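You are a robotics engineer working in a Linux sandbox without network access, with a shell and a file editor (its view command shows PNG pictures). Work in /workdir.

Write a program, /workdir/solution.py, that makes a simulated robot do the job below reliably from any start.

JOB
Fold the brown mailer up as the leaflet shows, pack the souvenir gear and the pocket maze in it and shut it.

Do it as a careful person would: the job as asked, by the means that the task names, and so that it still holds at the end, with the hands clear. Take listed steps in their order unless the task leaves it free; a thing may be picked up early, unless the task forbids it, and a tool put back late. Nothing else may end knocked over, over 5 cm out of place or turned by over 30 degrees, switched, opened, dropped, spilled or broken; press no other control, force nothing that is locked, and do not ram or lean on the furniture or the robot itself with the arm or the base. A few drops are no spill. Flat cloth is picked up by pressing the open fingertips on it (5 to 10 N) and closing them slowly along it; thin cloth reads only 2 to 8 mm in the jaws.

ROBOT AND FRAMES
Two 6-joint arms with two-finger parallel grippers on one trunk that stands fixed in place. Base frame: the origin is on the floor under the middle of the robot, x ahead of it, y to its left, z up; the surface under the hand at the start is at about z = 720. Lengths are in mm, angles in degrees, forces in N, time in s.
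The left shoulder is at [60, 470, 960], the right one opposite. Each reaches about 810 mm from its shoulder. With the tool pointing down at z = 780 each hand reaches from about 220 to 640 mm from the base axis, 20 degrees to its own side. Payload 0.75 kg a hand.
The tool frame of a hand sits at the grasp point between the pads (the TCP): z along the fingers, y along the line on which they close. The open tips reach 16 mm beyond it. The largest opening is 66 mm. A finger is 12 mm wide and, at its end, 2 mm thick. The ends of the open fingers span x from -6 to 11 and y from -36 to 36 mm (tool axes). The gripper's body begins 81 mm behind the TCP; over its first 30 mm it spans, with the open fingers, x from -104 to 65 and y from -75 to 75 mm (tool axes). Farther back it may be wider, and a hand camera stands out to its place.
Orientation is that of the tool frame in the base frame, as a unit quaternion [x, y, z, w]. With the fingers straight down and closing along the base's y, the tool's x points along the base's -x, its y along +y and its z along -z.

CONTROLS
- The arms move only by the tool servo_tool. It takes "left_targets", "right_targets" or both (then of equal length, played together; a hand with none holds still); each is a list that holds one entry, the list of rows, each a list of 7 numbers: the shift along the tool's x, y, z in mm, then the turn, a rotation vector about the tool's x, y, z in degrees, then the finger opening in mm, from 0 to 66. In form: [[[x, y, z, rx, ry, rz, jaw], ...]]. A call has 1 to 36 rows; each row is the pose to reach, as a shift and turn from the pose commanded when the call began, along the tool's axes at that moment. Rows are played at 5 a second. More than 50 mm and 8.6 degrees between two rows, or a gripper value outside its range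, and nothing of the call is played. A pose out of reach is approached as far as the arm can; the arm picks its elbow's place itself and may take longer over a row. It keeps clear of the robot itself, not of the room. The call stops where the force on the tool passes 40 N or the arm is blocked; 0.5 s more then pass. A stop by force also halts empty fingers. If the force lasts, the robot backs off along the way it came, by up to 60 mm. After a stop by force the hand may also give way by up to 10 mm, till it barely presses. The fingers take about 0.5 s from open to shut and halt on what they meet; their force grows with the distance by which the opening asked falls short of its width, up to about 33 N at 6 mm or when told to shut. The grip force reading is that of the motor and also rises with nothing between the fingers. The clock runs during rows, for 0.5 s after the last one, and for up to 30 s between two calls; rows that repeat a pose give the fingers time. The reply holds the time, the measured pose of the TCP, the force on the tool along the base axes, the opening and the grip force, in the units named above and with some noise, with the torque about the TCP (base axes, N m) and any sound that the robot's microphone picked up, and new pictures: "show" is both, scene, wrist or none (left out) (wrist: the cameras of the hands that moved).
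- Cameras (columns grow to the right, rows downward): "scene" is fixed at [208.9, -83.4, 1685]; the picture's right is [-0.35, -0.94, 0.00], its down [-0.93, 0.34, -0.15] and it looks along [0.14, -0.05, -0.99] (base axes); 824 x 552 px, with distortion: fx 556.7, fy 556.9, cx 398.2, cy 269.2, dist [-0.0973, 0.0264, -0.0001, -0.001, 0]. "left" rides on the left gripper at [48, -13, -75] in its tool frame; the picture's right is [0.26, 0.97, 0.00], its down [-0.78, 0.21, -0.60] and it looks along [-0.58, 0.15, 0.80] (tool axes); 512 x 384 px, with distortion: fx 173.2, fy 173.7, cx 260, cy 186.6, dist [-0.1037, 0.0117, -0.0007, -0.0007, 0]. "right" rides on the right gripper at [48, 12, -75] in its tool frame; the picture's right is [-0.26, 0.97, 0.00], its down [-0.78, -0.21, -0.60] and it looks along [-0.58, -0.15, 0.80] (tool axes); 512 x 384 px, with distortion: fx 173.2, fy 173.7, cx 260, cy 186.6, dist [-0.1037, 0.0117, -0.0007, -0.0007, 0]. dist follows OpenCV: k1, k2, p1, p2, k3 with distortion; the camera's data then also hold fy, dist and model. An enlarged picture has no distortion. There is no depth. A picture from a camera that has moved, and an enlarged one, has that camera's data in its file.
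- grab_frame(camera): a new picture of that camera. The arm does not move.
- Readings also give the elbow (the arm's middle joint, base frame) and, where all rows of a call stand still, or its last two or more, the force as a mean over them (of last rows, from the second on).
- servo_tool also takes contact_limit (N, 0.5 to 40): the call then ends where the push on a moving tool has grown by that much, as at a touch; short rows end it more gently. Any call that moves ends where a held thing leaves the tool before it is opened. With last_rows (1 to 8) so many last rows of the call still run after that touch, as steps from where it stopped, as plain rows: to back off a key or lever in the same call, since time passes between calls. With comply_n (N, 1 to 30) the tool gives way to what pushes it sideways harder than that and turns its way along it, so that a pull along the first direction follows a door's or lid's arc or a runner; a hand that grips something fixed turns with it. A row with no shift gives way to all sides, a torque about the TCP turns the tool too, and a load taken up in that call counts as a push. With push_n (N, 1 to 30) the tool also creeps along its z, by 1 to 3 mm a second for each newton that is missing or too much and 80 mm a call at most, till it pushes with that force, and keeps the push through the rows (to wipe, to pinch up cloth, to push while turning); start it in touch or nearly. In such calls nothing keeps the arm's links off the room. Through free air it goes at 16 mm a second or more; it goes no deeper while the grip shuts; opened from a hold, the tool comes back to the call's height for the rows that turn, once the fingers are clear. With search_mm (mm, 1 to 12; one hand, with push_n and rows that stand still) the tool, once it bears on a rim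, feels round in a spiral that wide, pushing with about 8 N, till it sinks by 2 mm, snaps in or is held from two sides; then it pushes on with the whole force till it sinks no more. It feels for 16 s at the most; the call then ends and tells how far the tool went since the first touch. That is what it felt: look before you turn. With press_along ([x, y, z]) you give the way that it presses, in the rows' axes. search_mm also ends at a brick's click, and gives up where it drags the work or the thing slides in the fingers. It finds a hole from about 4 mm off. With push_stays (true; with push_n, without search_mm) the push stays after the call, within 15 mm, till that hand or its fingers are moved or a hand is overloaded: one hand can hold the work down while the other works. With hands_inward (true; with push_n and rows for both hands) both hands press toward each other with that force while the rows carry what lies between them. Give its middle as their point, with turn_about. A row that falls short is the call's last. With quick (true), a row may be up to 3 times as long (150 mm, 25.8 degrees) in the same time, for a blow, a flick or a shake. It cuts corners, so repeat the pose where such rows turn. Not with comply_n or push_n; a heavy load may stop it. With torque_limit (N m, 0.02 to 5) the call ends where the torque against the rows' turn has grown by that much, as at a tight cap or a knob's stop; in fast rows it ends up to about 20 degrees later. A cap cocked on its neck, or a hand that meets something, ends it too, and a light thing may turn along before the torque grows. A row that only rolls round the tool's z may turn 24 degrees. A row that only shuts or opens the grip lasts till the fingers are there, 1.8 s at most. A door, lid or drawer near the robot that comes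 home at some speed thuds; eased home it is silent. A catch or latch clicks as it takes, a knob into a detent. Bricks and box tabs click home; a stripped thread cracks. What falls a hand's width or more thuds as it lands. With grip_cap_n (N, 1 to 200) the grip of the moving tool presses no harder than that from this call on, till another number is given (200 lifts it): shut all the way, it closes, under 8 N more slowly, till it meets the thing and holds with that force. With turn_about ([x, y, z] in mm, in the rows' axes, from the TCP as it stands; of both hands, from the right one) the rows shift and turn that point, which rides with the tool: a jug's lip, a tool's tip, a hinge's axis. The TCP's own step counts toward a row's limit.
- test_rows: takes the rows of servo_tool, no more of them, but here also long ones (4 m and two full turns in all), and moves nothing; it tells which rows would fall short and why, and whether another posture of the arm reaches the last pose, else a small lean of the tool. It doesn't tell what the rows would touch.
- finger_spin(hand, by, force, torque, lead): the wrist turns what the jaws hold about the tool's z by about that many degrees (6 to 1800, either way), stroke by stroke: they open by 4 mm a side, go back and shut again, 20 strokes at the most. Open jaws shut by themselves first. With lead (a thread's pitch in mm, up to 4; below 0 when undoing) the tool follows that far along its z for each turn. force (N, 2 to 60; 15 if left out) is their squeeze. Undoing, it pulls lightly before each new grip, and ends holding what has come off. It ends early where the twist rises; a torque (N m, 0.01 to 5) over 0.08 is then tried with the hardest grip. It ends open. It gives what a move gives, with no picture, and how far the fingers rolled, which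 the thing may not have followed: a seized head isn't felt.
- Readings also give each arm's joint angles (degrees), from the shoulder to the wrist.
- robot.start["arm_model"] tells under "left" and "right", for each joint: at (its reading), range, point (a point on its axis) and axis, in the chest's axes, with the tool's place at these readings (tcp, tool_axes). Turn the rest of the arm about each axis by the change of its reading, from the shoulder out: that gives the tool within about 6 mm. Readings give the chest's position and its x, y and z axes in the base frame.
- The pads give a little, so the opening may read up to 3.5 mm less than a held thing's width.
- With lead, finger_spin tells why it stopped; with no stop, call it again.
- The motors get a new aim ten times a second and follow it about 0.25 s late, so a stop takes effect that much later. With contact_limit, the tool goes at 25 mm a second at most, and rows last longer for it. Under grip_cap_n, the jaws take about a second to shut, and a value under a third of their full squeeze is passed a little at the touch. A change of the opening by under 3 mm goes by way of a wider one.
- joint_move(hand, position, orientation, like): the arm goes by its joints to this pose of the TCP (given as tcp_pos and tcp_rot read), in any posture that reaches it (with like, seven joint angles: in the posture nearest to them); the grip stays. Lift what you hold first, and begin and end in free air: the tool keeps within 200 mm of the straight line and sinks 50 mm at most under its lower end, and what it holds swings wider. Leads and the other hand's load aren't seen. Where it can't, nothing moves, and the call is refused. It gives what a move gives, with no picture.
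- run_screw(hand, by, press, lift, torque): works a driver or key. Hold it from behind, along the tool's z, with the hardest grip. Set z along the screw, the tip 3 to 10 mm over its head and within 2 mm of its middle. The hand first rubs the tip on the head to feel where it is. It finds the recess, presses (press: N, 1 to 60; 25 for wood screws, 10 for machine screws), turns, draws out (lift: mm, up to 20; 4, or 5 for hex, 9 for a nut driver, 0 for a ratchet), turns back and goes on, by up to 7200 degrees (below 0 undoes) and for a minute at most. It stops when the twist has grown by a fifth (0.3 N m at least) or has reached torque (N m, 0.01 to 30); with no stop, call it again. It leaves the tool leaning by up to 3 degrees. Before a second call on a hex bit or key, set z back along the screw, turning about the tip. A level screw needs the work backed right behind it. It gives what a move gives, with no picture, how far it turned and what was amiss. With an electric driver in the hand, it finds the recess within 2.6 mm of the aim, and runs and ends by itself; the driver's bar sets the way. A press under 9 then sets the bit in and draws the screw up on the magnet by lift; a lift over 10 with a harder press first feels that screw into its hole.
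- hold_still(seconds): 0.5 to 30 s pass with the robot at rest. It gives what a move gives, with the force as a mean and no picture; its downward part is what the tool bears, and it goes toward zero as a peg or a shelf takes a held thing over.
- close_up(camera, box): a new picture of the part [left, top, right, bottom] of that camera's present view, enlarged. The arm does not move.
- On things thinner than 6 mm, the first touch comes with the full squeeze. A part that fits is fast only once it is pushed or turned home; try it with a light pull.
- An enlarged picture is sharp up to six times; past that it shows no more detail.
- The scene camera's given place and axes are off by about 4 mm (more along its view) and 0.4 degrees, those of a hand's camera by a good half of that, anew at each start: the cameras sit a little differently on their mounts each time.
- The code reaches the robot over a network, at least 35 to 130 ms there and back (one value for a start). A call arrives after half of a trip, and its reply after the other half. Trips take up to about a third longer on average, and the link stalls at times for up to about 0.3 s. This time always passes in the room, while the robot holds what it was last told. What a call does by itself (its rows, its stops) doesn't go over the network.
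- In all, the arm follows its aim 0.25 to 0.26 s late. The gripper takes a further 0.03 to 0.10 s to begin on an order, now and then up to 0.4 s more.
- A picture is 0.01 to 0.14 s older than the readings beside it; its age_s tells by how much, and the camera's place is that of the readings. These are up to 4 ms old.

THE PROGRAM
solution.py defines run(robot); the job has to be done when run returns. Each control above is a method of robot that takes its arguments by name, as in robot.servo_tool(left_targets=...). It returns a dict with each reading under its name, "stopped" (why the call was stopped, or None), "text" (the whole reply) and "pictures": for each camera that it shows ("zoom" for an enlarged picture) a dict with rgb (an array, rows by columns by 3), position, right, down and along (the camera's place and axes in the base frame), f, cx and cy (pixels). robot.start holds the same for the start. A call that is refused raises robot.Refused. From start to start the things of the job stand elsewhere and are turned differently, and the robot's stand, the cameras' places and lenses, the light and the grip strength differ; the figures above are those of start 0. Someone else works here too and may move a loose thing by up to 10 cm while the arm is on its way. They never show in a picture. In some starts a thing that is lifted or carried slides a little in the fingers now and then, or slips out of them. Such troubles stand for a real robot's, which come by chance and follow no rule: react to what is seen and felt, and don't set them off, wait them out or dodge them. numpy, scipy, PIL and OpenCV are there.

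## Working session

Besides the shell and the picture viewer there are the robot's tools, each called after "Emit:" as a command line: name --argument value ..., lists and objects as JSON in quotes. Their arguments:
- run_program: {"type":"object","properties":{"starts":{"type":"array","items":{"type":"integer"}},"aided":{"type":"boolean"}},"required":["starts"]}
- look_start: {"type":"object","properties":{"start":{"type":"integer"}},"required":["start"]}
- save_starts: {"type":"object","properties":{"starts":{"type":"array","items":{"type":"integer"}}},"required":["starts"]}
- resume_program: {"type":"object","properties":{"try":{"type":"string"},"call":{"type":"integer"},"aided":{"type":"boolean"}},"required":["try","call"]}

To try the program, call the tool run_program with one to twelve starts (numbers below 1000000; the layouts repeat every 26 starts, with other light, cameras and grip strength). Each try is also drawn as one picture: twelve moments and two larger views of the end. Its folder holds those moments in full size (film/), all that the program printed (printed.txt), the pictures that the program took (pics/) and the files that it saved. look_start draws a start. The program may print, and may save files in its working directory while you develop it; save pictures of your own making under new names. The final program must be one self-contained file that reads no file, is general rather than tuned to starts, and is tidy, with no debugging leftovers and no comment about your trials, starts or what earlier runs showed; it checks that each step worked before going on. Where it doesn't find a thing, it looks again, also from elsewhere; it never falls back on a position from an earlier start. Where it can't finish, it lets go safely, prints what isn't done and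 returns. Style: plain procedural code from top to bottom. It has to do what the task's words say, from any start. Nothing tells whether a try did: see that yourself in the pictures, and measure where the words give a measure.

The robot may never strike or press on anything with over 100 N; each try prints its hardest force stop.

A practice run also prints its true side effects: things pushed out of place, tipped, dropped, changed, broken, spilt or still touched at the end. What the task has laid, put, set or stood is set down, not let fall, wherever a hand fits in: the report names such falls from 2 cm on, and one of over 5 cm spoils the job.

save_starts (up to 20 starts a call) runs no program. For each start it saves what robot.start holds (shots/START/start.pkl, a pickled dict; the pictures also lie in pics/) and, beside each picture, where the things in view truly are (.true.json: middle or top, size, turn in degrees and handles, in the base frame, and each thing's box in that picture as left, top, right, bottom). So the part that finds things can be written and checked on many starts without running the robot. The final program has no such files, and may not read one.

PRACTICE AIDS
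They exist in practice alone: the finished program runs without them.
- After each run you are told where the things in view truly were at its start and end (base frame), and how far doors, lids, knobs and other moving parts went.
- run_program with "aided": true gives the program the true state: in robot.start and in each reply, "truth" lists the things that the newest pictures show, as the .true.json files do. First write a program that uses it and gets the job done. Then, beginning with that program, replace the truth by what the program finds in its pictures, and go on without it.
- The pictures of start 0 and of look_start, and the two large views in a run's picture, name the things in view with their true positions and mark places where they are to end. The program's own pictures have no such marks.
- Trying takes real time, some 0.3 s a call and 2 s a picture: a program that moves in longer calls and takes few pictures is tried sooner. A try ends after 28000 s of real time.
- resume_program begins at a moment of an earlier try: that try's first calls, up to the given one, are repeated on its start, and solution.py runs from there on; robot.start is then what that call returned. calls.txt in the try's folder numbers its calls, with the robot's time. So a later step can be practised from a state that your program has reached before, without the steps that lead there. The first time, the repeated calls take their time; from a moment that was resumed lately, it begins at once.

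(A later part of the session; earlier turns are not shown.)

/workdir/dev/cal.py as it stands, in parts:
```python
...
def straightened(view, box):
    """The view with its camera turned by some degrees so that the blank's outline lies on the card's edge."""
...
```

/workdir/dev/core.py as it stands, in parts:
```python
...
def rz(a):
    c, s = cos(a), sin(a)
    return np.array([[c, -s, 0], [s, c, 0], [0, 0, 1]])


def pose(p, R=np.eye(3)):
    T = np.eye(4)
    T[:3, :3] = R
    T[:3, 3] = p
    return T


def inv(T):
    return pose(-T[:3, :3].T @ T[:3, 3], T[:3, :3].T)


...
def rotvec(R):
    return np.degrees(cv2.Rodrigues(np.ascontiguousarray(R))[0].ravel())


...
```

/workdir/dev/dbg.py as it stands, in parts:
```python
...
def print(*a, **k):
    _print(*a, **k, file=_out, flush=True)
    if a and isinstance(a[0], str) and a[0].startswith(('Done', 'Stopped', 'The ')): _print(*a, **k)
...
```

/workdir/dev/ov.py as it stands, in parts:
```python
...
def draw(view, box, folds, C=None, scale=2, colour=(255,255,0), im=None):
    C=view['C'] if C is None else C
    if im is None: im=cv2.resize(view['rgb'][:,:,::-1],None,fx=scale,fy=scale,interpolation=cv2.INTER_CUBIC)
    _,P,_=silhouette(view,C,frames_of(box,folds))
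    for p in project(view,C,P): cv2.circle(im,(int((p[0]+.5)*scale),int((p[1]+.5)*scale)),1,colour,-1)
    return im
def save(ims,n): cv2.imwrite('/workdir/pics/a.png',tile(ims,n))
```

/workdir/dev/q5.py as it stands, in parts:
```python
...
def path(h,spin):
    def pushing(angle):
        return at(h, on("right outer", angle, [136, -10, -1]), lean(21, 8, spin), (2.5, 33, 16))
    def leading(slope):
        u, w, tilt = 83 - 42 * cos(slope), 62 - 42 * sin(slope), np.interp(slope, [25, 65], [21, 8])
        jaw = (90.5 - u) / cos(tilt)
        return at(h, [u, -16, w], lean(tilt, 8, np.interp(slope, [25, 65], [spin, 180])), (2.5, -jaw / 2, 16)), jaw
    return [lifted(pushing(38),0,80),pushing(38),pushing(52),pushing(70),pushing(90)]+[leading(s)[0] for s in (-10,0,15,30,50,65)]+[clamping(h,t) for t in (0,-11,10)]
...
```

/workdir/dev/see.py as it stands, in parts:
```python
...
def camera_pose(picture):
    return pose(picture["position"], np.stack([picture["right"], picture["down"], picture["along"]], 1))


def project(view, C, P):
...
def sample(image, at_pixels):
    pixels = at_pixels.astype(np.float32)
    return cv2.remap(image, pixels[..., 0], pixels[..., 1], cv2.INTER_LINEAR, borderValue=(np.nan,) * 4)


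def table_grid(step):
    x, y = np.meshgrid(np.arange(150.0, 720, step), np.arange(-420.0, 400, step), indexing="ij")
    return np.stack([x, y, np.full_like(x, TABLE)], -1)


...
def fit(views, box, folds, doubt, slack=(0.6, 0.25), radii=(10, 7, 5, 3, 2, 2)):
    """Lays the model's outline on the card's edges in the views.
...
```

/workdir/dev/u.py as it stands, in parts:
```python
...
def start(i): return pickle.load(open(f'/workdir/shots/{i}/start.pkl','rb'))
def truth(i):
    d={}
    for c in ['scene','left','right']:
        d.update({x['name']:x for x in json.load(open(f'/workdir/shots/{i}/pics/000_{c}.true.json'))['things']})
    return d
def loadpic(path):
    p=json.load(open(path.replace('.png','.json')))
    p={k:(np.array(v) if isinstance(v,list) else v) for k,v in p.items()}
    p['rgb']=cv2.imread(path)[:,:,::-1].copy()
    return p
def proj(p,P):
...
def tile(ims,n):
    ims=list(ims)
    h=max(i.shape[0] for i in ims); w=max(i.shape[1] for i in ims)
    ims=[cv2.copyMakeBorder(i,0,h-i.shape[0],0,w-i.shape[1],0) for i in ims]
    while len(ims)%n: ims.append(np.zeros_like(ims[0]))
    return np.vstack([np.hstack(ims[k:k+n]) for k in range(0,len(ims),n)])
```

```bash
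cd /workdir; cat dev/box.py
```

```text
# ---------------------------------------------------------------- the side walls

def pinch(h):
    """Has this hand hold the front wall upright and bear down on it."""
    def pinching(angle):
        return at(h, on("front", angle, [48, -90.4, CARD / 2]), rx(min(90 - angle, 12)) @ lean(20, 0, -90))

    for _ in range(3):
        if S["holder"] == (h, "front"):
            return
        release()
        rest(OTHER[h])
        survey(h, {"front": 4, "back": 4})
        T = pinching(fold("front"))
        swing(h, lifted(T, 70), jaw=44)
        move(h, T, step=15)
        learn(h)
        grip(h, 0)
        st(h, "pinched")  #D
        S["holder"] = (h, "front")
        if 1.2 < width(h) < 8:
            bear(h, 12)
            move(h, pinching(90), step=3)
            S["folds"]["front"] = 90
            return
        release()
    raise Failed("the front wall could not be held")


def raise_side(h):
    """Forks under the side flap and swings the outer wall up against the ears."""
    def fork(angle, r):
        return at(h, [88.3 + r * cos(angle), 0, 4.0 + r * sin(angle)], lean(57), (2.5, -33, 16))

    pinch(OTHER[h])
    survey(h, {"back": 4, f"{h} inner": 3})
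    swing(h, lifted(fork(0, 140), 60), jaw=66)
    move(h, lifted(fork(0, 140), 8), step=15)
    settle(h)
    move(h, [fork(0, 136), fork(0, 106)], step=6)
    play({h: [fork(a, 102) for a in np.arange(2, 46, 3)] + [fork(a, 100) for a in np.arange(48, 101, 4)]})
    st(h, "top"); err(h)  #D
    call("hold_still", seconds=3)
    play({h: [fork(a, 100) for a in np.arange(96, 50, -6)]})
    move(h, lifted(S["aim"][h], 30, 40))


def straddling(h, u, w, tilt=15.0, spin=180.0, fore=8.0, v=-23.0):
    """The pose of the open hand with the inner fingertip at this place and the other one outside it."""
    return at(h, [u, v, w], lean(tilt, fore, spin), (2.5, -33, 16))


def on_side(top, inner, reach):
    """The place on the inner wall's face, this far from its crease, with the outer wall upright."""
    return apply(placed("right inner", {"right outer": 90, "right top": top, "right inner": inner}), [154.1 + reach, 0, 0])[::2]


def roll_side(h):
    """Rolls the flap over the ears and leads its end down into the box."""
    swing(h, lifted(straddling(h, 190, 42, spin=202, fore=0), 50), jaw=66)
    move(h, [straddling(h, u, w, spin=spin, fore=fore)
             for u, w, spin, fore in ((190, 42, 202, 0), (160, 55, 200, 2), (123, 74, 196, 5), (92, 79, 192, 8))], step=8)
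    for tops, down, inward in ((range(-10, 26, 5), 3, 6), (range(30, 61, 5), 6, 4), (range(65, 91, 5), 8, 2)):
        lean_on(h, down, inward)
        play({h: [straddling(h, *on_side(top, 32, 13), spin=190) for top in tops]})
    truth("swept", (h,)); err(h)  #D
    call("hold_still", seconds=2)
    lean_on(h, 4)
    play({h: [straddling(h, *on_side(90, 36 + 22 * f, 13 + 39 * f), 15 - 12 * f, 190 - 10 * f, 8, -23 + 7 * f) for f in np.linspace(0, 1, 14)]})
    lean_on(h, 0)


def reroll_side(h):
    """Pushes a wall that has sprung half open upright with the outer finger, and leads its end down with the inner one."""
    def pushing(angle):
        return at(h, on("right outer", angle, [136, -10, -1]), lean(21, 8, 190), (2.5, 33, 16))

    def leading(slope):
        u, w, tilt = 83 - 42 * cos(slope), 62 - 42 * sin(slope), np.interp(slope, [25, 65], [21, 8])
        jaw = (90.5 - u) / cos(tilt)
        return at(h, [u, -16, w], lean(tilt, 8, np.interp(slope, [25, 65], [190, 180])), (2.5, -jaw / 2, 16)), jaw

    first = fold(f"{h} outer") - 13
    swing(h, lifted(pushing(first), 0, 80), jaw=66)
    move(h, pushing(first), step=10)
    play({h: [pushing(a) for a in np.r_[first:90:4, 90]]})
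    truth("upright", (h,)); err(h)  #D
    poses, jaws = zip(*(leading(slope) for slope in range(-10, 66, 5)))
    play({h: poses}, {h: jaws})
    truth("led", (h,)); err(h)  #D


def clamping(h, tilt):
    return at(h, [86, -16, 11], lean(tilt, 8, 180))


def seat_tabs(h):
    """Squeezes the rolled wall low down so that the tabs slide to their slots, and rocks it ever harder till they click in."""
    move(h, clamping(h, 0), step=8)
    grip(h, 0, 7)
    for newtons, tilt in ((16, 7), (24, 9), (33, 11)):
        if h == "right" and not S.get("tested"): S["tested"] = True; break  #T
        grip(h, 0, newtons)
        truth("squeezed", (h,)); err(h)  #D
        lean_on(h, 0.37 * newtons)
        move(h, [clamping(h, tilt - 1), clamping(h, -tilt)] * 2, rest=1)
        truth("rocked", (h,)); err(h)  #D
        if S["clicks"] >= 2:
            break
    lean_on(h, 0)
    move(h, clamping(h, -2))
    grip(h, 44)
    move(h, [lifted(clamping(h, 10), 10), lifted(clamping(h, 18), 85)])


def side_closed(h):
    """Looks whether a side wall stands rolled over, has sprung half open or has not been rolled."""
    outer = f"{h} outer"
    parts = (outer, f"{h} top", f"{h} inner", f"{h} front ear", f"{h} back ear")
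    closed, *loose = (dict(zip(parts, angles)) for angles in ((89.5, 83, 96, 89.5, 89.5), (51, 50, 50, 82, 82), (42, 0, 15, 82, 82)))
    note_unfolded(survey(h, {"back": 4}, [closed, *loose]), outer, (35,))
    if fold(outer) < 70:
        survey(h, {"back": 4, outer: 8}, loose)
    return fold(f"{h} top") > 70


def close_side(h):
    pinch(OTHER[h])
    if side_closed(h):
        swing(h, lifted(clamping(h, 18), 85), jaw=44)
        move(h, lifted(clamping(h, 10), 10), step=15)
    else:
        if fold(f"{OTHER[h]} top") < 70:
            push_back(h, 92, 3)
        S["clicks"] = 0
        (reroll_side if fold(f"{h} top") > 25 else roll_side)(h)
    seat_tabs(h)
    if side_closed(h):
        press(h, at(h, [84, -25, 63], lean(15, 8, 225)), 22)
        truth("pressed", (h,))  #D
        unpress(h)


# ---------------------------------------------------------------- packing

PACK_PLACE = pose([338, 40, TABLE], rz(-90))
BEDS = ((-34, 10, 12, 8), (33, -4, -7, -3))


def slide_box():
    """Moves the box by its front wall to where it is packed and shut."""
    pinch("right")
    rest("left")
    bear("right", 4)
    play({"right": [box @ inv(S["box"]) @ S["aim"]["right"] for box in glide(PACK_PLACE)[1:]]})
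    S["box"] = PACK_PLACE
    release()


def packed(name):
    return (np.abs(apply(inv(S["box"]), [*S["items"][name], TABLE])[:2]) < [70, 42]).all()


def look_inside(h, name):
    """Notes the thing's place if the hand's camera shows it on the box's floor."""
    view = snapshot(h)
    floor = apply(S["box"], block((-78, 78), (-50, 50), (14, 14), step=2))
    hit = sample(view[name].astype(np.float32), project(view, view["C"], floor[None]))[0] > 0.5
    print("inside", name, hit.sum(), apply(inv(S["box"]), floor[hit].mean(0)) if hit.any() else "")  #D
    if hit.sum() > 120:
        S["items"][name] = floor[hit].mean(0)[:2]
    return hit.sum() > 120


def pack(name):
    """Fetches a thing from the outer parking place, round the wing, and sets it down on the box's floor."""
    h, pitch = "right", 15
    carry(name, PARKING[1])
    if not pick(h, name, S["box"][:3, :3] @ lean(0, pitch, 180)):
        return
    taken = [apply(inv(S["box"]), [*S["items"][other], TABLE])[0] for other in ITEMS if packed(other)]
    u, v, out, yaw = BEDS[bool(taken and taken[0] < 0)]
    T = at(h, [u, v, CARD + 8 + 4 * sin(pitch) + 26 * abs(sin(out))], rz(yaw) @ lean(out, pitch, 180))
    way = [at(h, [*place, 82], lean(0, pitch, 180)) for place in ((188, 140), (188, 30), (150, v))]
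    move(h, [*way, lifted(T, 72)], step=25)
    if holds(h):
        move(h, lifted(T, 26), step=15)
        learn(h)
        move(h, T, step=5, rest=1)
    st(h, "down"); err(h)  #D
    if holds(h):
        grip(h, width(h) + 8)
    move(h, lifted(S["aim"][h], max(0, TABLE + 135 - S["aim"][h][2, 3]), 20), step=15)
    grip(h, 66)
    look_inside(h, name)


def lies_inside(name):
    """Looks whether a thing lies in the box, and if not, where it is."""
    survey("right", {"back": 3})
    if not packed(name) and not look_inside("right", name):
        find_item(name)
    return packed(name)


# ---------------------------------------------------------------- the lid

SPRUNG = [{"back": 91, "lid": 54, "tuck": 54}, {"back": 91, "lid": 22, "tuck": 69}]


def on_wall(h):
    return at(h, [87.5, -5, 63], lean(40, 4, 90))


def shove_back():
    """Slides a box that has given way back to its place, with a hand on each side wall."""
    for h in HANDS:
        press(h, on_wall(h), 12, 46, 2)
    for h in HANDS:
        S["load"][h] = (S["load"][h][0] + 4 * unit(PACK_PLACE[:3, 3] - S["box"][:3, 3]), TIP)
    play({h: [box @ inv(S["box"]) @ S["aim"][h] for box in glide(PACK_PLACE)[1:]] for h in HANDS})
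    truth("shoved"); [err(h) for h in HANDS]  #D
    for h in HANDS:
        bear(h, 0)
    for h in HANDS:
        unpress(h)
    S["box"] = PACK_PLACE


def hold_wall(h):
    """Has this hand lean on the outer edge of its side wall with both open fingertips."""
    if S["holder"] != (h, "side"):
        release()
        survey(h, {"back": 3})
        distance, angle = gap(S["box"], PACK_PLACE)
        if distance > 25 or angle > 12:
            shove_back()
            survey(h, {"back": 3})
        press(h, on_wall(h), 22, 46, 2)
        S["holder"] = (h, "side")


def on_lid(part, angle):
    return placed(part, {**S["folds"], part: angle})


def lead_tuck(far, last, reach, tilt, jaw):
    """Takes the tuck flap by its side and leads the back wall, the lid and the flap to the far angles, then to the last.

    True if the fingers had the flap at the far angles.
    """
    def keys(first, second):
        steps = np.linspace(first, second, int(np.abs(np.subtract(first, second)).max() / 5) + 2)
        frames = [placed("tuck", dict(zip(parts, angles))) for angles in steps]
        return [at(h, apply(F, [52, 213 + reach, CARD / 2]), F[:3, :3] @ rx(-90) @ lean(tilt, 0, 90)) for F in frames]

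    h, parts = "right", ("back", "lid", "tuck")
    way = keys([fold(part) for part in parts], far)
    swing(h, lifted(way[0], 0, 90), jaw=jaw)
    move(h, lifted(way[0], 0, 40))
    learn(h)
    move(h, way[0], step=15)
    grip(h, 0)
    play({h: way})
    truth("turned", (h,)); err(h)  #D
    call("hold_still", seconds=3)
    held = 1.2 < width(h) < 8 and gap(tool(h), way[-1])[0] < 8
    play({h: keys(far, last)})
    grip(h, 24)
    move(h, lifted(S["aim"][h], 0, 100))
    return held


def fold_tuck():
    hold_wall("left")
    survey("right", {"back": 3})
    if lead_tuck((fold("back"), 0, 125), (fold("back"), 0, 71), 28, 75, 50):
        S["folds"]["tuck"] = 69


def open_lid():
    """Bends a lid that has sprung up back to upright, for a new attempt."""
    hold_wall("left")
    survey("right", {"back": 3, "lid": 8, "tuck": 8}, SPRUNG)
    lead_tuck((83, -20, 70), (83, 0.2 * fold("lid"), 62), 41, 84 + fold("lid") / 6, 24)


def lid_open():
    survey("right", {"back": 4, "lid": 8, "tuck": 8}, [{"back": 84, "lid": 8, "tuck": 62}, {}])
    return fold("lid") < 20


def turn_wing(h):
    """Takes a wing from above and turns it as far as the tuck flap allows."""
    def key(angle):
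        F = on_lid("right wing", angle)
        return at(h, apply(F, [112, 176, CARD / 2]), F[:3, :3] @ axes([-sin(30), -cos(30), 0], [0, 0, 1]))

    first = fold(f"{h} wing")
    swing(h, lifted(key(first), 0, 70), jaw=44)
    move(h, key(first), step=15)
    learn(h)
    grip(h, 0)
    play({h: [key(a) for a in np.r_[first:72:4, 72]]}, rest=5)
    st(h, "turned"); err(h)  #D
    play({h: [key(a) for a in range(66, 41, -6)]})
    grip(h, 20)
    move(h, lifted(S["aim"][h], 0, 70))
    S["folds"][f"{h} wing"] = 36


def squeeze_wing(h):
    """Leads a wing round with the front finger and squeezes it toward the lid, far enough for it to spring back to square."""
    def fork(angle, jaw):
        F = on_lid("lid", fold("lid"))
        place = apply(F, [77 + 37 * cos(angle), 170, CARD / 2 + 37 * sin(angle) + 6 * max(cos(angle), 0)])
        return at(h, place, F[:3, :3] @ rx(-90) @ lean(68, 0, -90), (2.5, jaw / 2, 16))

    swing(h, lifted(fork(5, 52), 0, 80), jaw=52)
    move(h, fork(5, 52), step=20)
    learn(h)
    play({h: [fork(a, 52) for a in range(12, 101, 4)]})
    angles, jaws = (104, 108, 112, 118, 126, 134, 142, 149, 157), (48, 44, 40, 37, 33.5, 30, 26.5, 23, 18.5)
    play({h: [fork(a, jaw) for a, jaw in zip(angles, jaws)]}, {h: jaws}, rest=2)
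    truth("squeezed", (h,)); err(h)  #D
    call("hold_still", seconds=5)
    play({h: [fork(a, jaw) for a, jaw in zip(angles[::-1], jaws[::-1])]}, {h: jaws[::-1]})
    move(h, [fork(80, 48), lifted(fork(80, 48), 0, 80)], step=10)


def fold_wing(h):
    name = f"{h} wing"
    hold_wall(OTHER[h])
    survey(h, {"back": 3})
    if fold(name) < 30:
        turn_wing(h)
    squeeze_wing(h)
    S["folds"][name] = 90


def wing_square(h):
    view = survey(h, {"back": 3}, posts=(((85, -80, 170), lean(5, 25, -90)), *POSTS))
    note_unfolded(view, f"{h} wing", (10, 36, 55))
    return fold(f"{h} wing") > 70


def on_shutting(part, slope, tuck, r):
    """The place on the outside of the lid or the tuck flap, this far from its crease, with the lid sloping up by this angle."""
    return apply(placed(part, {"back": 91, "lid": 89 - slope, "tuck": tuck}), [15, PANELS[part][2] + r, 0])


def astride(h, slope, r, tuck=None, reach=35):
    """The pose with the rear fingertip on the lid, and the opening; with an angle for the tuck flap, the front one is on that."""
    rear = on_shutting("lid", slope, 0, r)
    span = np.array([0, -66.0, 0]) if tuck is None else on_shutting("tuck", slope, tuck, reach) - rear
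    jaw = np.linalg.norm(span)
    return at(h, rear, rx(np.degrees(np.arctan2(-span[2], -span[1]))) @ lean(8, 0, -90), (6, -jaw / 2, 16)), jaw


def lead_lid(h, stations):
    """Moves astride the lid through these stations. False if something holds the hand back."""
    poses, jaws = zip(*(astride(h, *station) for station in stations))
    play({h: poses}, {h: jaws}, rest=1)
    truth(f"lid {stations[-1]}", (h,)); err(h)  #D
    return gap(tool(h), poses[-1])[0] < 9


def lower_lid(h, last):
    """Brings the lid down to this slope, at which the wings are between the side walls. False if it is held back."""
    hold_wall(OTHER[h])
    if not S.get("tested2"): S["tested2"] = True; release()  #T
    survey(h, {"back": 3})
    first = max(180 - fold("back") - fold("lid"), last)
    swing(h, lifted(astride(h, first + 12, 86)[0], 60), jaw=66)
    move(h, astride(h, first + 12, 86)[0], step=15)
    learn(h)
    return lead_lid(h, [(slope, 86) for slope in np.r_[first + 6:last + 1:-2.5, last]])


def leave_lid(h):
    """Lets the lid spring back under the fingertip and lifts the hand off."""
    lean_on(h, 0)
    lead_lid(h, [(slope, 86) for slope in range(46, 67, 5)])
    move(h, lifted(S["aim"][h], 50))


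def crease_lid():
    """Bends the lid forward once, which takes the most force and shows whether the wings go in."""
    if not lower_lid("left", 37):
        S["folds"].update({f"{h} wing": 60 for h in HANDS})
    leave_lid("left")


def tuck_in(high):
    """Bends the tuck flap in with the lid at this slope, and lowers the lid so that the flap goes in behind the front wall."""
    h = "left"
    bend = [(high, 82), (high, 78), (high, 74), (high, 68, 62), *((high, 65, tuck) for tuck in (70, 79, 88, 96, 104, 111, 118))]
    enter = [*((slope, 65, 118) for slope in range(high - 2, 35, -2)), (34, 65, 118, 34), (32, 65, 118, 32), (30, 65, 118, 31),
             (28, 65, 118, 30), (25, 65, 116, 28), (22, 65, 113, 26), (19, 65, 109, 23), (16, 65, 105, 19), (13, 65, 100, 15)]
    lower = [(12, 65, 85, 14), (12, 65, 60, 14), *((slope, 67) for slope in range(11, -3, -2))]
    if not lower_lid(h, high + 1):
        leave_lid(h)
        return
    for newtons, stations in ((2, bend), (6, enter), (6, lower)):
        lean_on(h, newtons)
        if not lead_lid(h, stations):
            break
    call("hold_still", seconds=5)
    bear(h, 0)
    move(h, lifted(S["aim"][h], TABLE + 200 - S["aim"][h][2, 3]), jaw=66, step=12)


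def press_lid():
    press("left", at("left", [15, -25, 59], lean(8, 0, -90)), 12)
    call("hold_still", seconds=5)
    truth("lid pressed"); err("left")  #D
    unpress("left")


def lid_angle():
    """Looks from the side how far the lid is down, with no hand on the box."""
    release()
    rest("right")
    view = survey("left", {"lid": 4}, [{"back": 91, "lid": lid, "tuck": 88} for lid in (90, 75)] + SPRUNG)
    if fold("lid") > 66:
        note_unfolded(view, "lid", (25, 54))
    return fold("lid")
```

```bash
cd /workdir; ls runs/074_start19 runs/074_start19/pics; cat runs/074_start19/calls.txt | cut -c1-160 | tail -50; cat dev/u.py
```

```text
runs/074_start19:
calls.txt
dbg.txt
film
film.png
log.pkl
pics
printed.txt
solution.py
state_76.pkl

runs/074_start19/pics:
000_left.json
000_left.png
000_right.json
000_right.png
000_scene.json
000_scene.png
005_left.json
005_left.png
007_left.json
007_left.png
010_left.json
010_left.png
013_left.json
013_left.png
015_left.json
015_left.png
018_left.json
018_left.png
022_right.json
022_right.png
024_right.json
024_right.png
027_right.json
027_right.png
030_right.json
030_right.png
032_right.json
032_right.png
035_right.json
035_right.png
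041_left.json
041_left.png
045_right.json
045_right.png
050_left.json
050_left.png
052_left.json
052_left.png
055_left.json
055_left.png
057_left.json
057_left.png
060_left.json
060_left.png
062_left.json
062_left.png
066_right.json
066_right.png
069_right.json
069_right.png
071_right.json
071_right.png
074_right.json
074_right.png
076_right.json
076_right.png
079_right.json
079_right.png
085_left.json
085_left.png
096_scene.json
096_scene.png
27 64.2 s grab_frame
28 68.7 s servo_tool
29 69.7 s joint_move
30 70.7 s joint_move
31 74.1 s servo_tool
32 74.2 s grab_frame
33 77.5 s servo_tool
34 81.0 s servo_tool
35 81.0 s grab_frame
36 84.4 s servo_tool
37 91.5 s servo_tool
38 91.7 s grab_frame
39 96.2 s servo_tool
40 96.2 s grab_frame
41 100.0 s servo_tool
42 100.0 s grab_frame
43 105.2 s servo_tool
44 105.2 s grab_frame
45 110.1 s servo_tool
46 110.2 s grab_frame
47 114.5 s servo_tool
48 114.5 s grab_frame
49 119.3 s servo_tool
50 123.6 s servo_tool
51 123.7 s grab_frame
52 128.0 s servo_tool
53 128.0 s grab_frame
54 131.8 s servo_tool
55 131.9 s grab_frame
56 137.3 s servo_tool
57 137.4 s grab_frame
58 141.9 s servo_tool
59 142.1 s grab_frame
60 145.5 s servo_tool
61 145.5 s grab_frame
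62 150.4 s servo_tool
63 151.4 s joint_move
64 152.4 s joint_move
65 155.0 s servo_tool
66 155.1 s grab_frame
67 157.6 s servo_tool
68 158.4 s servo_tool
69 160.0 s servo_tool
70 161.2 s servo_tool
71 162.0 s joint_move
72 163.1 s servo_tool
73 164.7 s servo_tool
74 165.9 s servo_tool
75 166.7 s joint_move
76 166.8 s grab_frame
import pickle,json,cv2,numpy as np,glob,os
def start(i): return pickle.load(open(f'/workdir/shots/{i}/start.pkl','rb'))
def truth(i):
    d={}
    for c in ['scene','left','right']:
        d.update({x['name']:x for x in json.load(open(f'/workdir/shots/{i}/pics/000_{c}.true.json'))['things']})
    return d
def loadpic(path):
    p=json.load(open(path.replace('.png','.json')))
    p={k:(np.array(v) if isinstance(v,list) else v) for k,v in p.items()}
    p['rgb']=cv2.imread(path)[:,:,::-1].copy()
    return p
def proj(p,P):
    P=np.asarray(P,float); d=P-p['position']
    z=d@p['along']; x=d@p['right']/z; y=d@p['down']/z
    if 'dist' in p and p['dist'] is not None:
        k1,k2,p1,p2,k3=p['dist']; r=x*x+y*y; g=1+k1*r+k2*r*r+k3*r**3
        x,y=x*g+2*p1*x*y+p2*(r+2*x*x), y*g+p1*(r+2*y*y)+2*p2*x*y
    o=np.stack([p['cx']+p['f']*x,p['cy']+p.get('fy',p['f'])*y],-1)
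    o[z<=0]=-1e4
    return o
def ray(p,uv):
    uv=np.asarray(uv,float).reshape(-1,1,2)
    K=np.array([[p['f'],0,p['cx']],[0,p.get('fy',p['f']),p['cy']],[0,0,1]])
    n=cv2.undistortPointsIter(uv,K,np.array(p.get('dist',np.zeros(5)),float),None,None,(3,50,1e-9)).reshape(-1,2)
    return n[:,:1]*p['right']+n[:,1:]*p['down']+p['along']
def onz(p,uv,z):
    r=ray(p,uv); return p['position']+r*((z-p['position'][2])/r[:,2:])
def top(p,z,x0,x1,y0,y1,s):
    xs=np.arange(x1,x0,-s); ys=np.arange(y1,y0,-s)
    X,Y=np.meshgrid(xs,ys,indexing='ij')
    uv=proj(p,np.stack([X,Y,np.full_like(X,z)],-1)).astype(np.float32)
    return cv2.remap(p['rgb'],uv[...,0],uv[...,1],cv2.INTER_LINEAR)
def tile(ims,n):
    ims=list(ims)
    h=max(i.shape[0] for i in ims); w=max(i.shape[1] for i in ims)
    ims=[cv2.copyMakeBorder(i,0,h-i.shape[0],0,w-i.shape[1],0) for i in ims]
    while len(ims)%n: ims.append(np.zeros_like(ims[0]))
    return np.vstack([np.hstack(ims[k:k+n]) for k in range(0,len(ims),n)])
```

```bash
cd /workdir/dev; python -c "
from u import *
d='/workdir/runs/074_start19/pics/'
fs=['000_left','000_right','005_left','007_left','010_left','013_left','015_left','018_left','050_left','052_left','055_left','057_left']
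cv2.imwrite('/workdir/pics/a.png',tile([cv2.imread(d+f+'.png') for f in fs],4))
"; ls ../shots
```

```text
0
1
10
11
12
13
14
15
16
17
18
19
2
20
21
22
23
24
25
3
4
5
6
7
8
9
```

View /workdir/pics/a.png

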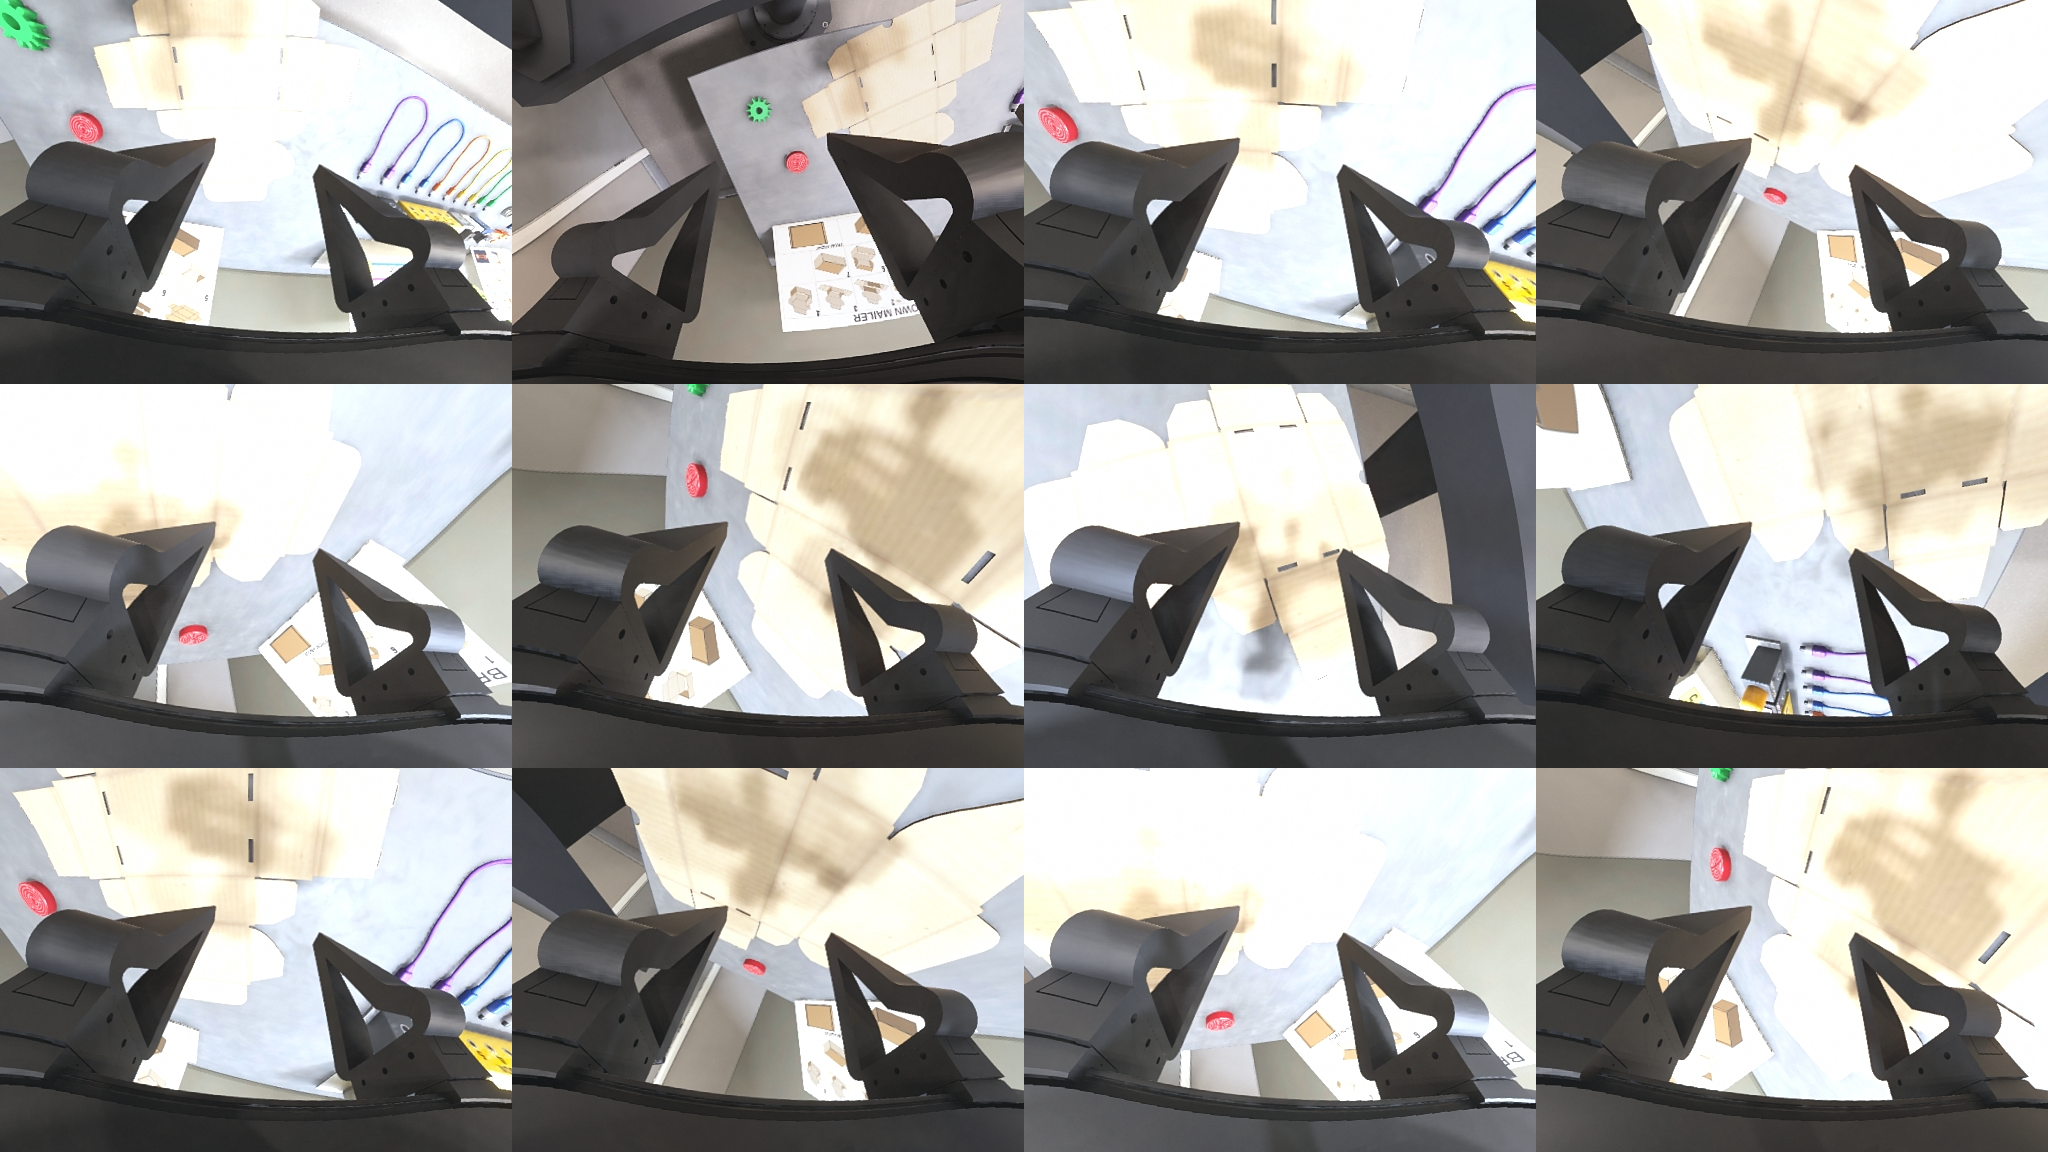

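```bash
cd /workdir/dev; cat > s1.py <<'E'
from u import *
import sys
for i in sorted(int(x) for x in os.listdir('/workdir/shots')):
    s=start(i); row=[]
    for c in ('left','right','scene'):
        p=s['pictures'][c]; rgb=p['rgb'].astype(float)
        T=truth(i)['brown mailer']['centre']
        g=np.stack(np.meshgrid(np.arange(-50,51,5),np.arange(-50,51,5),[0]),-1).reshape(-1,3)+T
        uv=proj(p,g).round().astype(int); ok=(uv>=0).all(1)&(uv[:,0]<rgb.shape[1])&(uv[:,1]<rgb.shape[0])
        v=rgb[uv[ok,1],uv[ok,0]]
        row.append('%s sat %.2f p85 %3d card %s'%(c[0],(rgb.min(2)>250).mean(),np.percentile(rgb.mean(2),85),np.percentile(v,80,axis=0).astype(int) if len(v) else ''))
    print(i,' | '.join(row))
E
python s1.py
```

```text
0 l sat 0.00 p85 205 card [250 211 173] | r sat 0.00 p85 177 card [219 199 170] | s sat 0.05 p85 209 card [252 228 194]
1 l sat 0.00 p85 227 card [247 218 186] | r sat 0.02 p85 204 card  | s sat 0.03 p85 226 card [255 249 225]
2 l sat 0.05 p85 208 card [254 223 180] | r sat 0.00 p85 143 card [191 172 140] | s sat 0.00 p85 161 card [199 173 139]
3 l sat 0.03 p85 213 card [236 217 180] | r sat 0.00 p85 184 card [219 214 194] | s sat 0.00 p85 187 card [230 211 184]
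4 l sat 0.00 p85 172 card [204 190 156] | r sat 0.00 p85 165 card [210 195 162] | s sat 0.00 p85 180 card [244 207 165]
5 l sat 0.01 p85 221 card [249 233 204] | r sat 0.00 p85 190 card [250 243 226] | s sat 0.00 p85 201 card [242 215 184]
6 l sat 0.00 p85 212 card [234 208 179] | r sat 0.01 p85 200 card [255 254 217] | s sat 0.00 p85 173 card [230 206 176]
7 l sat 0.03 p85 224 card [255 232 201] | r sat 0.02 p85 204 card [255 250 236] | s sat 0.00 p85 181 card [229 216 192]
8 l sat 0.00 p85 180 card [218 196 161] | r sat 0.00 p85 175 card [209 190 160] | s sat 0.00 p85 190 card [236 213 177]
9 l sat 0.00 p85 181 card [225 196 162] | r sat 0.00 p85 177 card [225 204 178] | s sat 0.00 p85 189 card [249 211 175]
10 l sat 0.04 p85 230 card [251 239 217] | r sat 0.00 p85 206 card [246 226 198] | s sat 0.00 p85 201 card [240 226 200]
11 l sat 0.01 p85 201 card [240 213 179] | r sat 0.00 p85 186 card [245 227 193] | s sat 0.00 p85 183 card [239 212 176]
12 l sat 0.08 p85 242 card [255 255 221] | r sat 0.00 p85 170 card [232 220 194] | s sat 0.00 p85 202 card [244 232 203]
13 l sat 0.00 p85 180 card [212 184 153] | r sat 0.00 p85 166 card [246 219 185] | s sat 0.00 p85 181 card [220 189 155]
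14 l sat 0.04 p85 204 card [225 211 188] | r sat 0.00 p85 177 card [237 227 202] | s sat 0.00 p85 171 card [210 187 159]
15 l sat 0.00 p85 209 card [246 225 189] | r sat 0.03 p85 206 card [251 235 209] | s sat 0.04 p85 209 card [255 240 212]
16 l sat 0.00 p85 196 card [225 204 176] | r sat 0.00 p85 186 card [224 208 187] | s sat 0.00 p85 197 card [236 212 185]
17 l sat 0.06 p85 224 card [255 230 201] | r sat 0.00 p85 173 card [249 228 207] | s sat 0.00 p85 183 card [221 201 178]
18 l sat 0.00 p85 209 card [246 219 187] | r sat 0.00 p85 200 card [250 240 222] | s sat 0.00 p85 193 card [234 223 196]
19 l sat 0.19 p85 254 card [255 255 255] | r sat 0.02 p85 213 card [244 235 221] | s sat 0.00 p85 202 card [245 233 210]
20 l sat 0.07 p85 226 card [236 218 185] | r sat 0.00 p85 181 card [239 211 170] | s sat 0.06 p85 211 card [255 248 205]
21 l sat 0.00 p85 194 card [225 205 176] | r sat 0.00 p85 188 card [236 210 179] | s sat 0.07 p85 204 card [235 213 178]
22 l sat 0.00 p85 199 card [232 214 184] | r sat 0.00 p85 194 card [227 213 180] | s sat 0.02 p85 201 card [238 215 181]
23 l sat 0.00 p85 190 card [219 203 176] | r sat 0.00 p85 200 card [255 231 192] | s sat 0.00 p85 175 card [227 203 167]
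24 l sat 0.00 p85 201 card [237 214 182] | r sat 0.00 p85 181 card [218 205 178] | s sat 0.00 p85 179 card [244 219 185]
25 l sat 0.00 p85 209 card [251 222 182] | r sat 0.00 p85 196 card [254 233 196] | s sat 0.00 p85 189 card [224 202 167]
```

```bash
cd /workdir/dev; cat > s2.py <<'E'
from ov import *
from u import truth as tru
import sys
def viewed2(picture, C, bonus=30, ero=9):
    view = {"f": picture["f"], "fy": picture.get("fy", picture["f"]), "cx": picture["cx"], "cy": picture["cy"],
            "dist": picture.get("dist", [0] * 5), "C": C}
    view["rgb"] = picture["rgb"]  #D
    rgb = picture["rgb"].astype(np.float32)
    light = cv2.blur(rgb.mean(2), (5, 5))
    bright = np.percentile(light, 85)
    glare = np.clip((rgb.min(2) - 215) / 40, 0, 1) * np.clip((bright - 225) / 20, 0, 1)
    table = sample(cv2.blur(rgb, (3, 3)), project(view, C, table_grid(10)[9:42, 26:])).reshape(-1, 3) + 5
    table = table[(table.mean(1) > 0.4 * bright) & (table.max(1) < 255)]
    if len(table) > 20:
        warmth = table[:, 0] / table[:, 2]
        table = table[warmth < np.percentile(warmth, 8) + 0.08]
        rgb /= np.clip(np.median(table / table.mean(1)[:, None], 0), 0.88, 1.12).astype(np.float32)
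    red, green, blue = np.moveaxis(rgb, 2, 0)
    view["souvenir gear"] = ((green - red) / (green + 25) > 0.11) & (green > blue) & (light > 20)
    view["pocket maze"] = (red - green - np.abs(green - blue)) / (red + 25) > 0.14
    dark = (light < 0.27 * bright) & (cv2.blur(red - blue, (5, 5)) < 0.2 * (light + 20))
    hidden = cv2.dilate(cv2.erode(dark.astype(np.uint8), np.ones((3, 3))), np.ones((11, 11)))
    hidden |= cv2.dilate((view["souvenir gear"] | view["pocket maze"]).astype(np.uint8), np.ones((5, 5)))
    tan = red - blue
    clipped = np.clip((picture["rgb"][..., 0].astype(np.float32) - 240) / 13, 0, 1)
    tan = tan + clipped * np.maximum(bonus - tan, 0) * (bonus > 0)
    white = cv2.erode((picture["rgb"].min(2) > 249).astype(np.uint8), np.ones((ero, ero))) if ero else 0
    view["tan"] = np.where(hidden | white, np.nan, cv2.GaussianBlur(tan, (0, 0), 0.7))
    view["card"] = np.where(hidden, np.nan, cv2.GaussianBlur(np.clip(tan / (light + 20) * 5.5, 0, 1), (0, 0), 1.5))
    return view
if __name__=='__main__':
  run=sys.argv[1]; i=int(run.split('start')[1])%26
  t=tru(i)['brown mailer']; B=pose([*t['centre'][:2],720],rz(t['yaw']))
  fs=[f for f in sorted(glob.glob(f'/workdir/runs/{run}/pics/*.png')) if 'scene' not in f and '/000' not in f][:int(sys.argv[2])]
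  ims=[]
  for f in fs:
    p=loadpic(f); row=[]
    if sys.argv[3] not in f: continue
    for k,vw in enumerate((viewed, lambda p,C: viewed2(p,C,0,0), lambda p,C: viewed2(p,C,0,9), lambda p,C: viewed2(p,C,30,0), lambda p,C: viewed2(p,C,30,9))):
        v=vw(p,camera_pose(p)); v2=straightened(v,B)
        _,_,(C,),share,H=fit([v2],B,{}, {"place": 1e-3, "turn": 1e-3}, (15, 5), (10, 8, 6, 4, 3, 2, 2))
        D=inv(v['C'])@C
        row.append('%.2f %s'%(share,np.r_[D[:3,3],rotvec(D[:3,:3])].round(1)))
    ims.append(draw(v,B,{},C,1)); ims.append(cv2.cvtColor(np.nan_to_num(v['card']*255,nan=60).astype(np.uint8),cv2.COLOR_GRAY2BGR))
    print(os.path.basename(f)); print('   '+'\n   '.join(row))
  save(ims[:16],4)
E
python s2.py 074_start19 20 left
```

```text
005_left.png
   0.12 [ 22.5 -17.6  25.6  -3.5  -5.7 -13.2]
   0.79 [-5.2  1.6 -4.8  1.4  1.5  2.1]
   0.81 [-5.1  1.8 -4.7  1.5  1.5  2.1]
   0.80 [-7.4  4.4 -6.2  2.   2.1  2.1]
   0.84 [-7.9  4.6 -6.5  2.   2.2  2.1]
007_left.png
   0.24 [  8.1 -18.2  -8.2  -4.7  -6.3  -0.3]
   0.89 [-5.2  2.  -3.4  2.6 -1.9 -0.6]
   0.89 [-5.2  2.  -3.4  2.6 -1.9 -0.6]
   0.90 [-4.7  1.8 -3.9  2.4 -1.9 -0.7]
   0.90 [-4.6  1.8 -3.9  2.4 -2.  -0.7]
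010_left.png
   0.40 [  6.5  15.8 -22.7   3.   -4.1  -0.9]
   0.80 [ 0.7 -0.6 -5.1  2.5 -0.9  0.8]
   0.80 [ 0.9 -0.7 -5.1  2.4 -0.9  0.8]
   0.81 [ 0.2 -1.2 -5.8  2.2 -0.8  0.8]
   0.81 [ 0.2 -1.2 -5.8  2.2 -0.8  0.8]
013_left.png
   0.98 [-5.  -0.9 -5.9  3.1 -0.8  0.7]
   0.98 [-5.  -0.8 -5.8  3.1 -0.8  0.7]
   0.98 [-5.  -0.8 -5.8  3.1 -0.8  0.7]
   0.98 [-4.3 -1.3 -6.1  3.  -1.   0.7]
   0.98 [-4.3 -1.3 -6.1  3.  -1.   0.7]
015_left.png
   0.73 [-2.8 -4.  -4.8 -0.6  1.7  2. ]
   0.74 [-3.1 -4.1 -5.2 -0.6  1.8  2. ]
   0.77 [-3.2 -4.1 -5.2 -0.6  1.8  2. ]
   0.75 [-3.2 -3.8 -5.2 -0.5  1.8  2.1]
   0.77 [-3.1 -3.8 -5.2 -0.5  1.8  2. ]
018_left.png
   0.87 [-4.4 -2.9 -2.6 -1.2  1.   1.7]
   0.87 [-4.4 -3.  -2.6 -1.2  1.   1.7]
   0.87 [-4.4 -3.  -2.6 -1.3  1.   1.7]
   0.87 [-4.7 -2.3 -2.7 -1.1  1.1  1.6]
   0.87 [-4.5 -2.7 -2.8 -1.2  1.1  1.7]
041_left.png
   0.94 [ 0.1  2.5 -1.3 -1.   2.   1.1]
   0.94 [-0.2  2.5 -1.3 -1.   2.1  1.1]
   0.94 [-0.2  2.5 -1.3 -1.   2.1  1.1]
   1.00 [-0.   1.7 -2.  -1.1  2.   1.1]
   1.00 [-0.   1.7 -2.  -1.1  2.   1.1]
050_left.png
   0.99 [-4.5  1.1 -4.8  1.2  1.3  2.1]
   0.99 [-4.5  1.1 -4.8  1.3  1.3  2. ]
   0.99 [-4.5  1.1 -4.8  1.2  1.3  2. ]
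   1.00 [-4.1  1.2 -4.9  1.2  1.3  1.9]
   1.00 [-4.1  1.3 -4.8  1.3  1.3  1.9]
052_left.png
   0.90 [-4.2  1.9 -3.6  2.3 -2.1 -0.7]
   0.90 [-4.2  1.9 -3.6  2.3 -2.1 -0.7]
   0.90 [-4.2  1.9 -3.6  2.3 -2.1 -0.7]
   0.91 [-4.4  1.8 -3.8  2.2 -2.1 -0.6]
   0.91 [-4.4  1.8 -3.8  2.2 -2.1 -0.6]
055_left.png
   0.20 [21.  -1.4 -5.  -2.1 -6.7 -0.3]
   0.61 [ 0.4 -0.5 -5.1  2.4 -0.7  0.8]
   0.64 [ 0.4 -0.1 -5.1  2.5 -0.7  0.8]
   0.63 [ 0.2  0.6 -5.   2.6 -0.6  0.7]
   0.67 [ 0.2  0.6 -5.   2.6 -0.6  0.7]
057_left.png
   0.17 [21.3  2.8  4.6 -4.9  0.9 -0.4]
   0.87 [-5.5 -1.3 -5.3  3.1 -0.6  0.8]
   0.90 [-5.4 -1.3 -5.3  3.1 -0.6  0.8]
   0.89 [-6.2 -1.1 -5.8  3.1 -0.5  0.6]
   0.91 [-6.4 -1.3 -5.8  3.1 -0.5  0.6]
060_left.png
   0.67 [-2.6 -4.  -4.3 -0.6  1.7  1.9]
   0.69 [-3.  -4.2 -4.7 -0.6  1.8  1.9]
   0.75 [-3.  -4.2 -4.7 -0.6  1.8  1.9]
   0.70 [-3.3 -4.1 -4.9 -0.5  1.8  1.9]
   0.77 [-3.2 -4.  -4.9 -0.5  1.8  2. ]
062_left.png
   0.86 [-4.  -3.5 -2.5 -1.5  1.   1.9]
   0.86 [-3.9 -3.3 -2.4 -1.5  1.   1.9]
   0.86 [-3.9 -3.3 -2.4 -1.5  1.   1.9]
   0.88 [-4.1 -2.9 -2.7 -1.4  1.   1.9]
   0.88 [-4.1 -2.9 -2.7 -1.4  1.   1.9]
```

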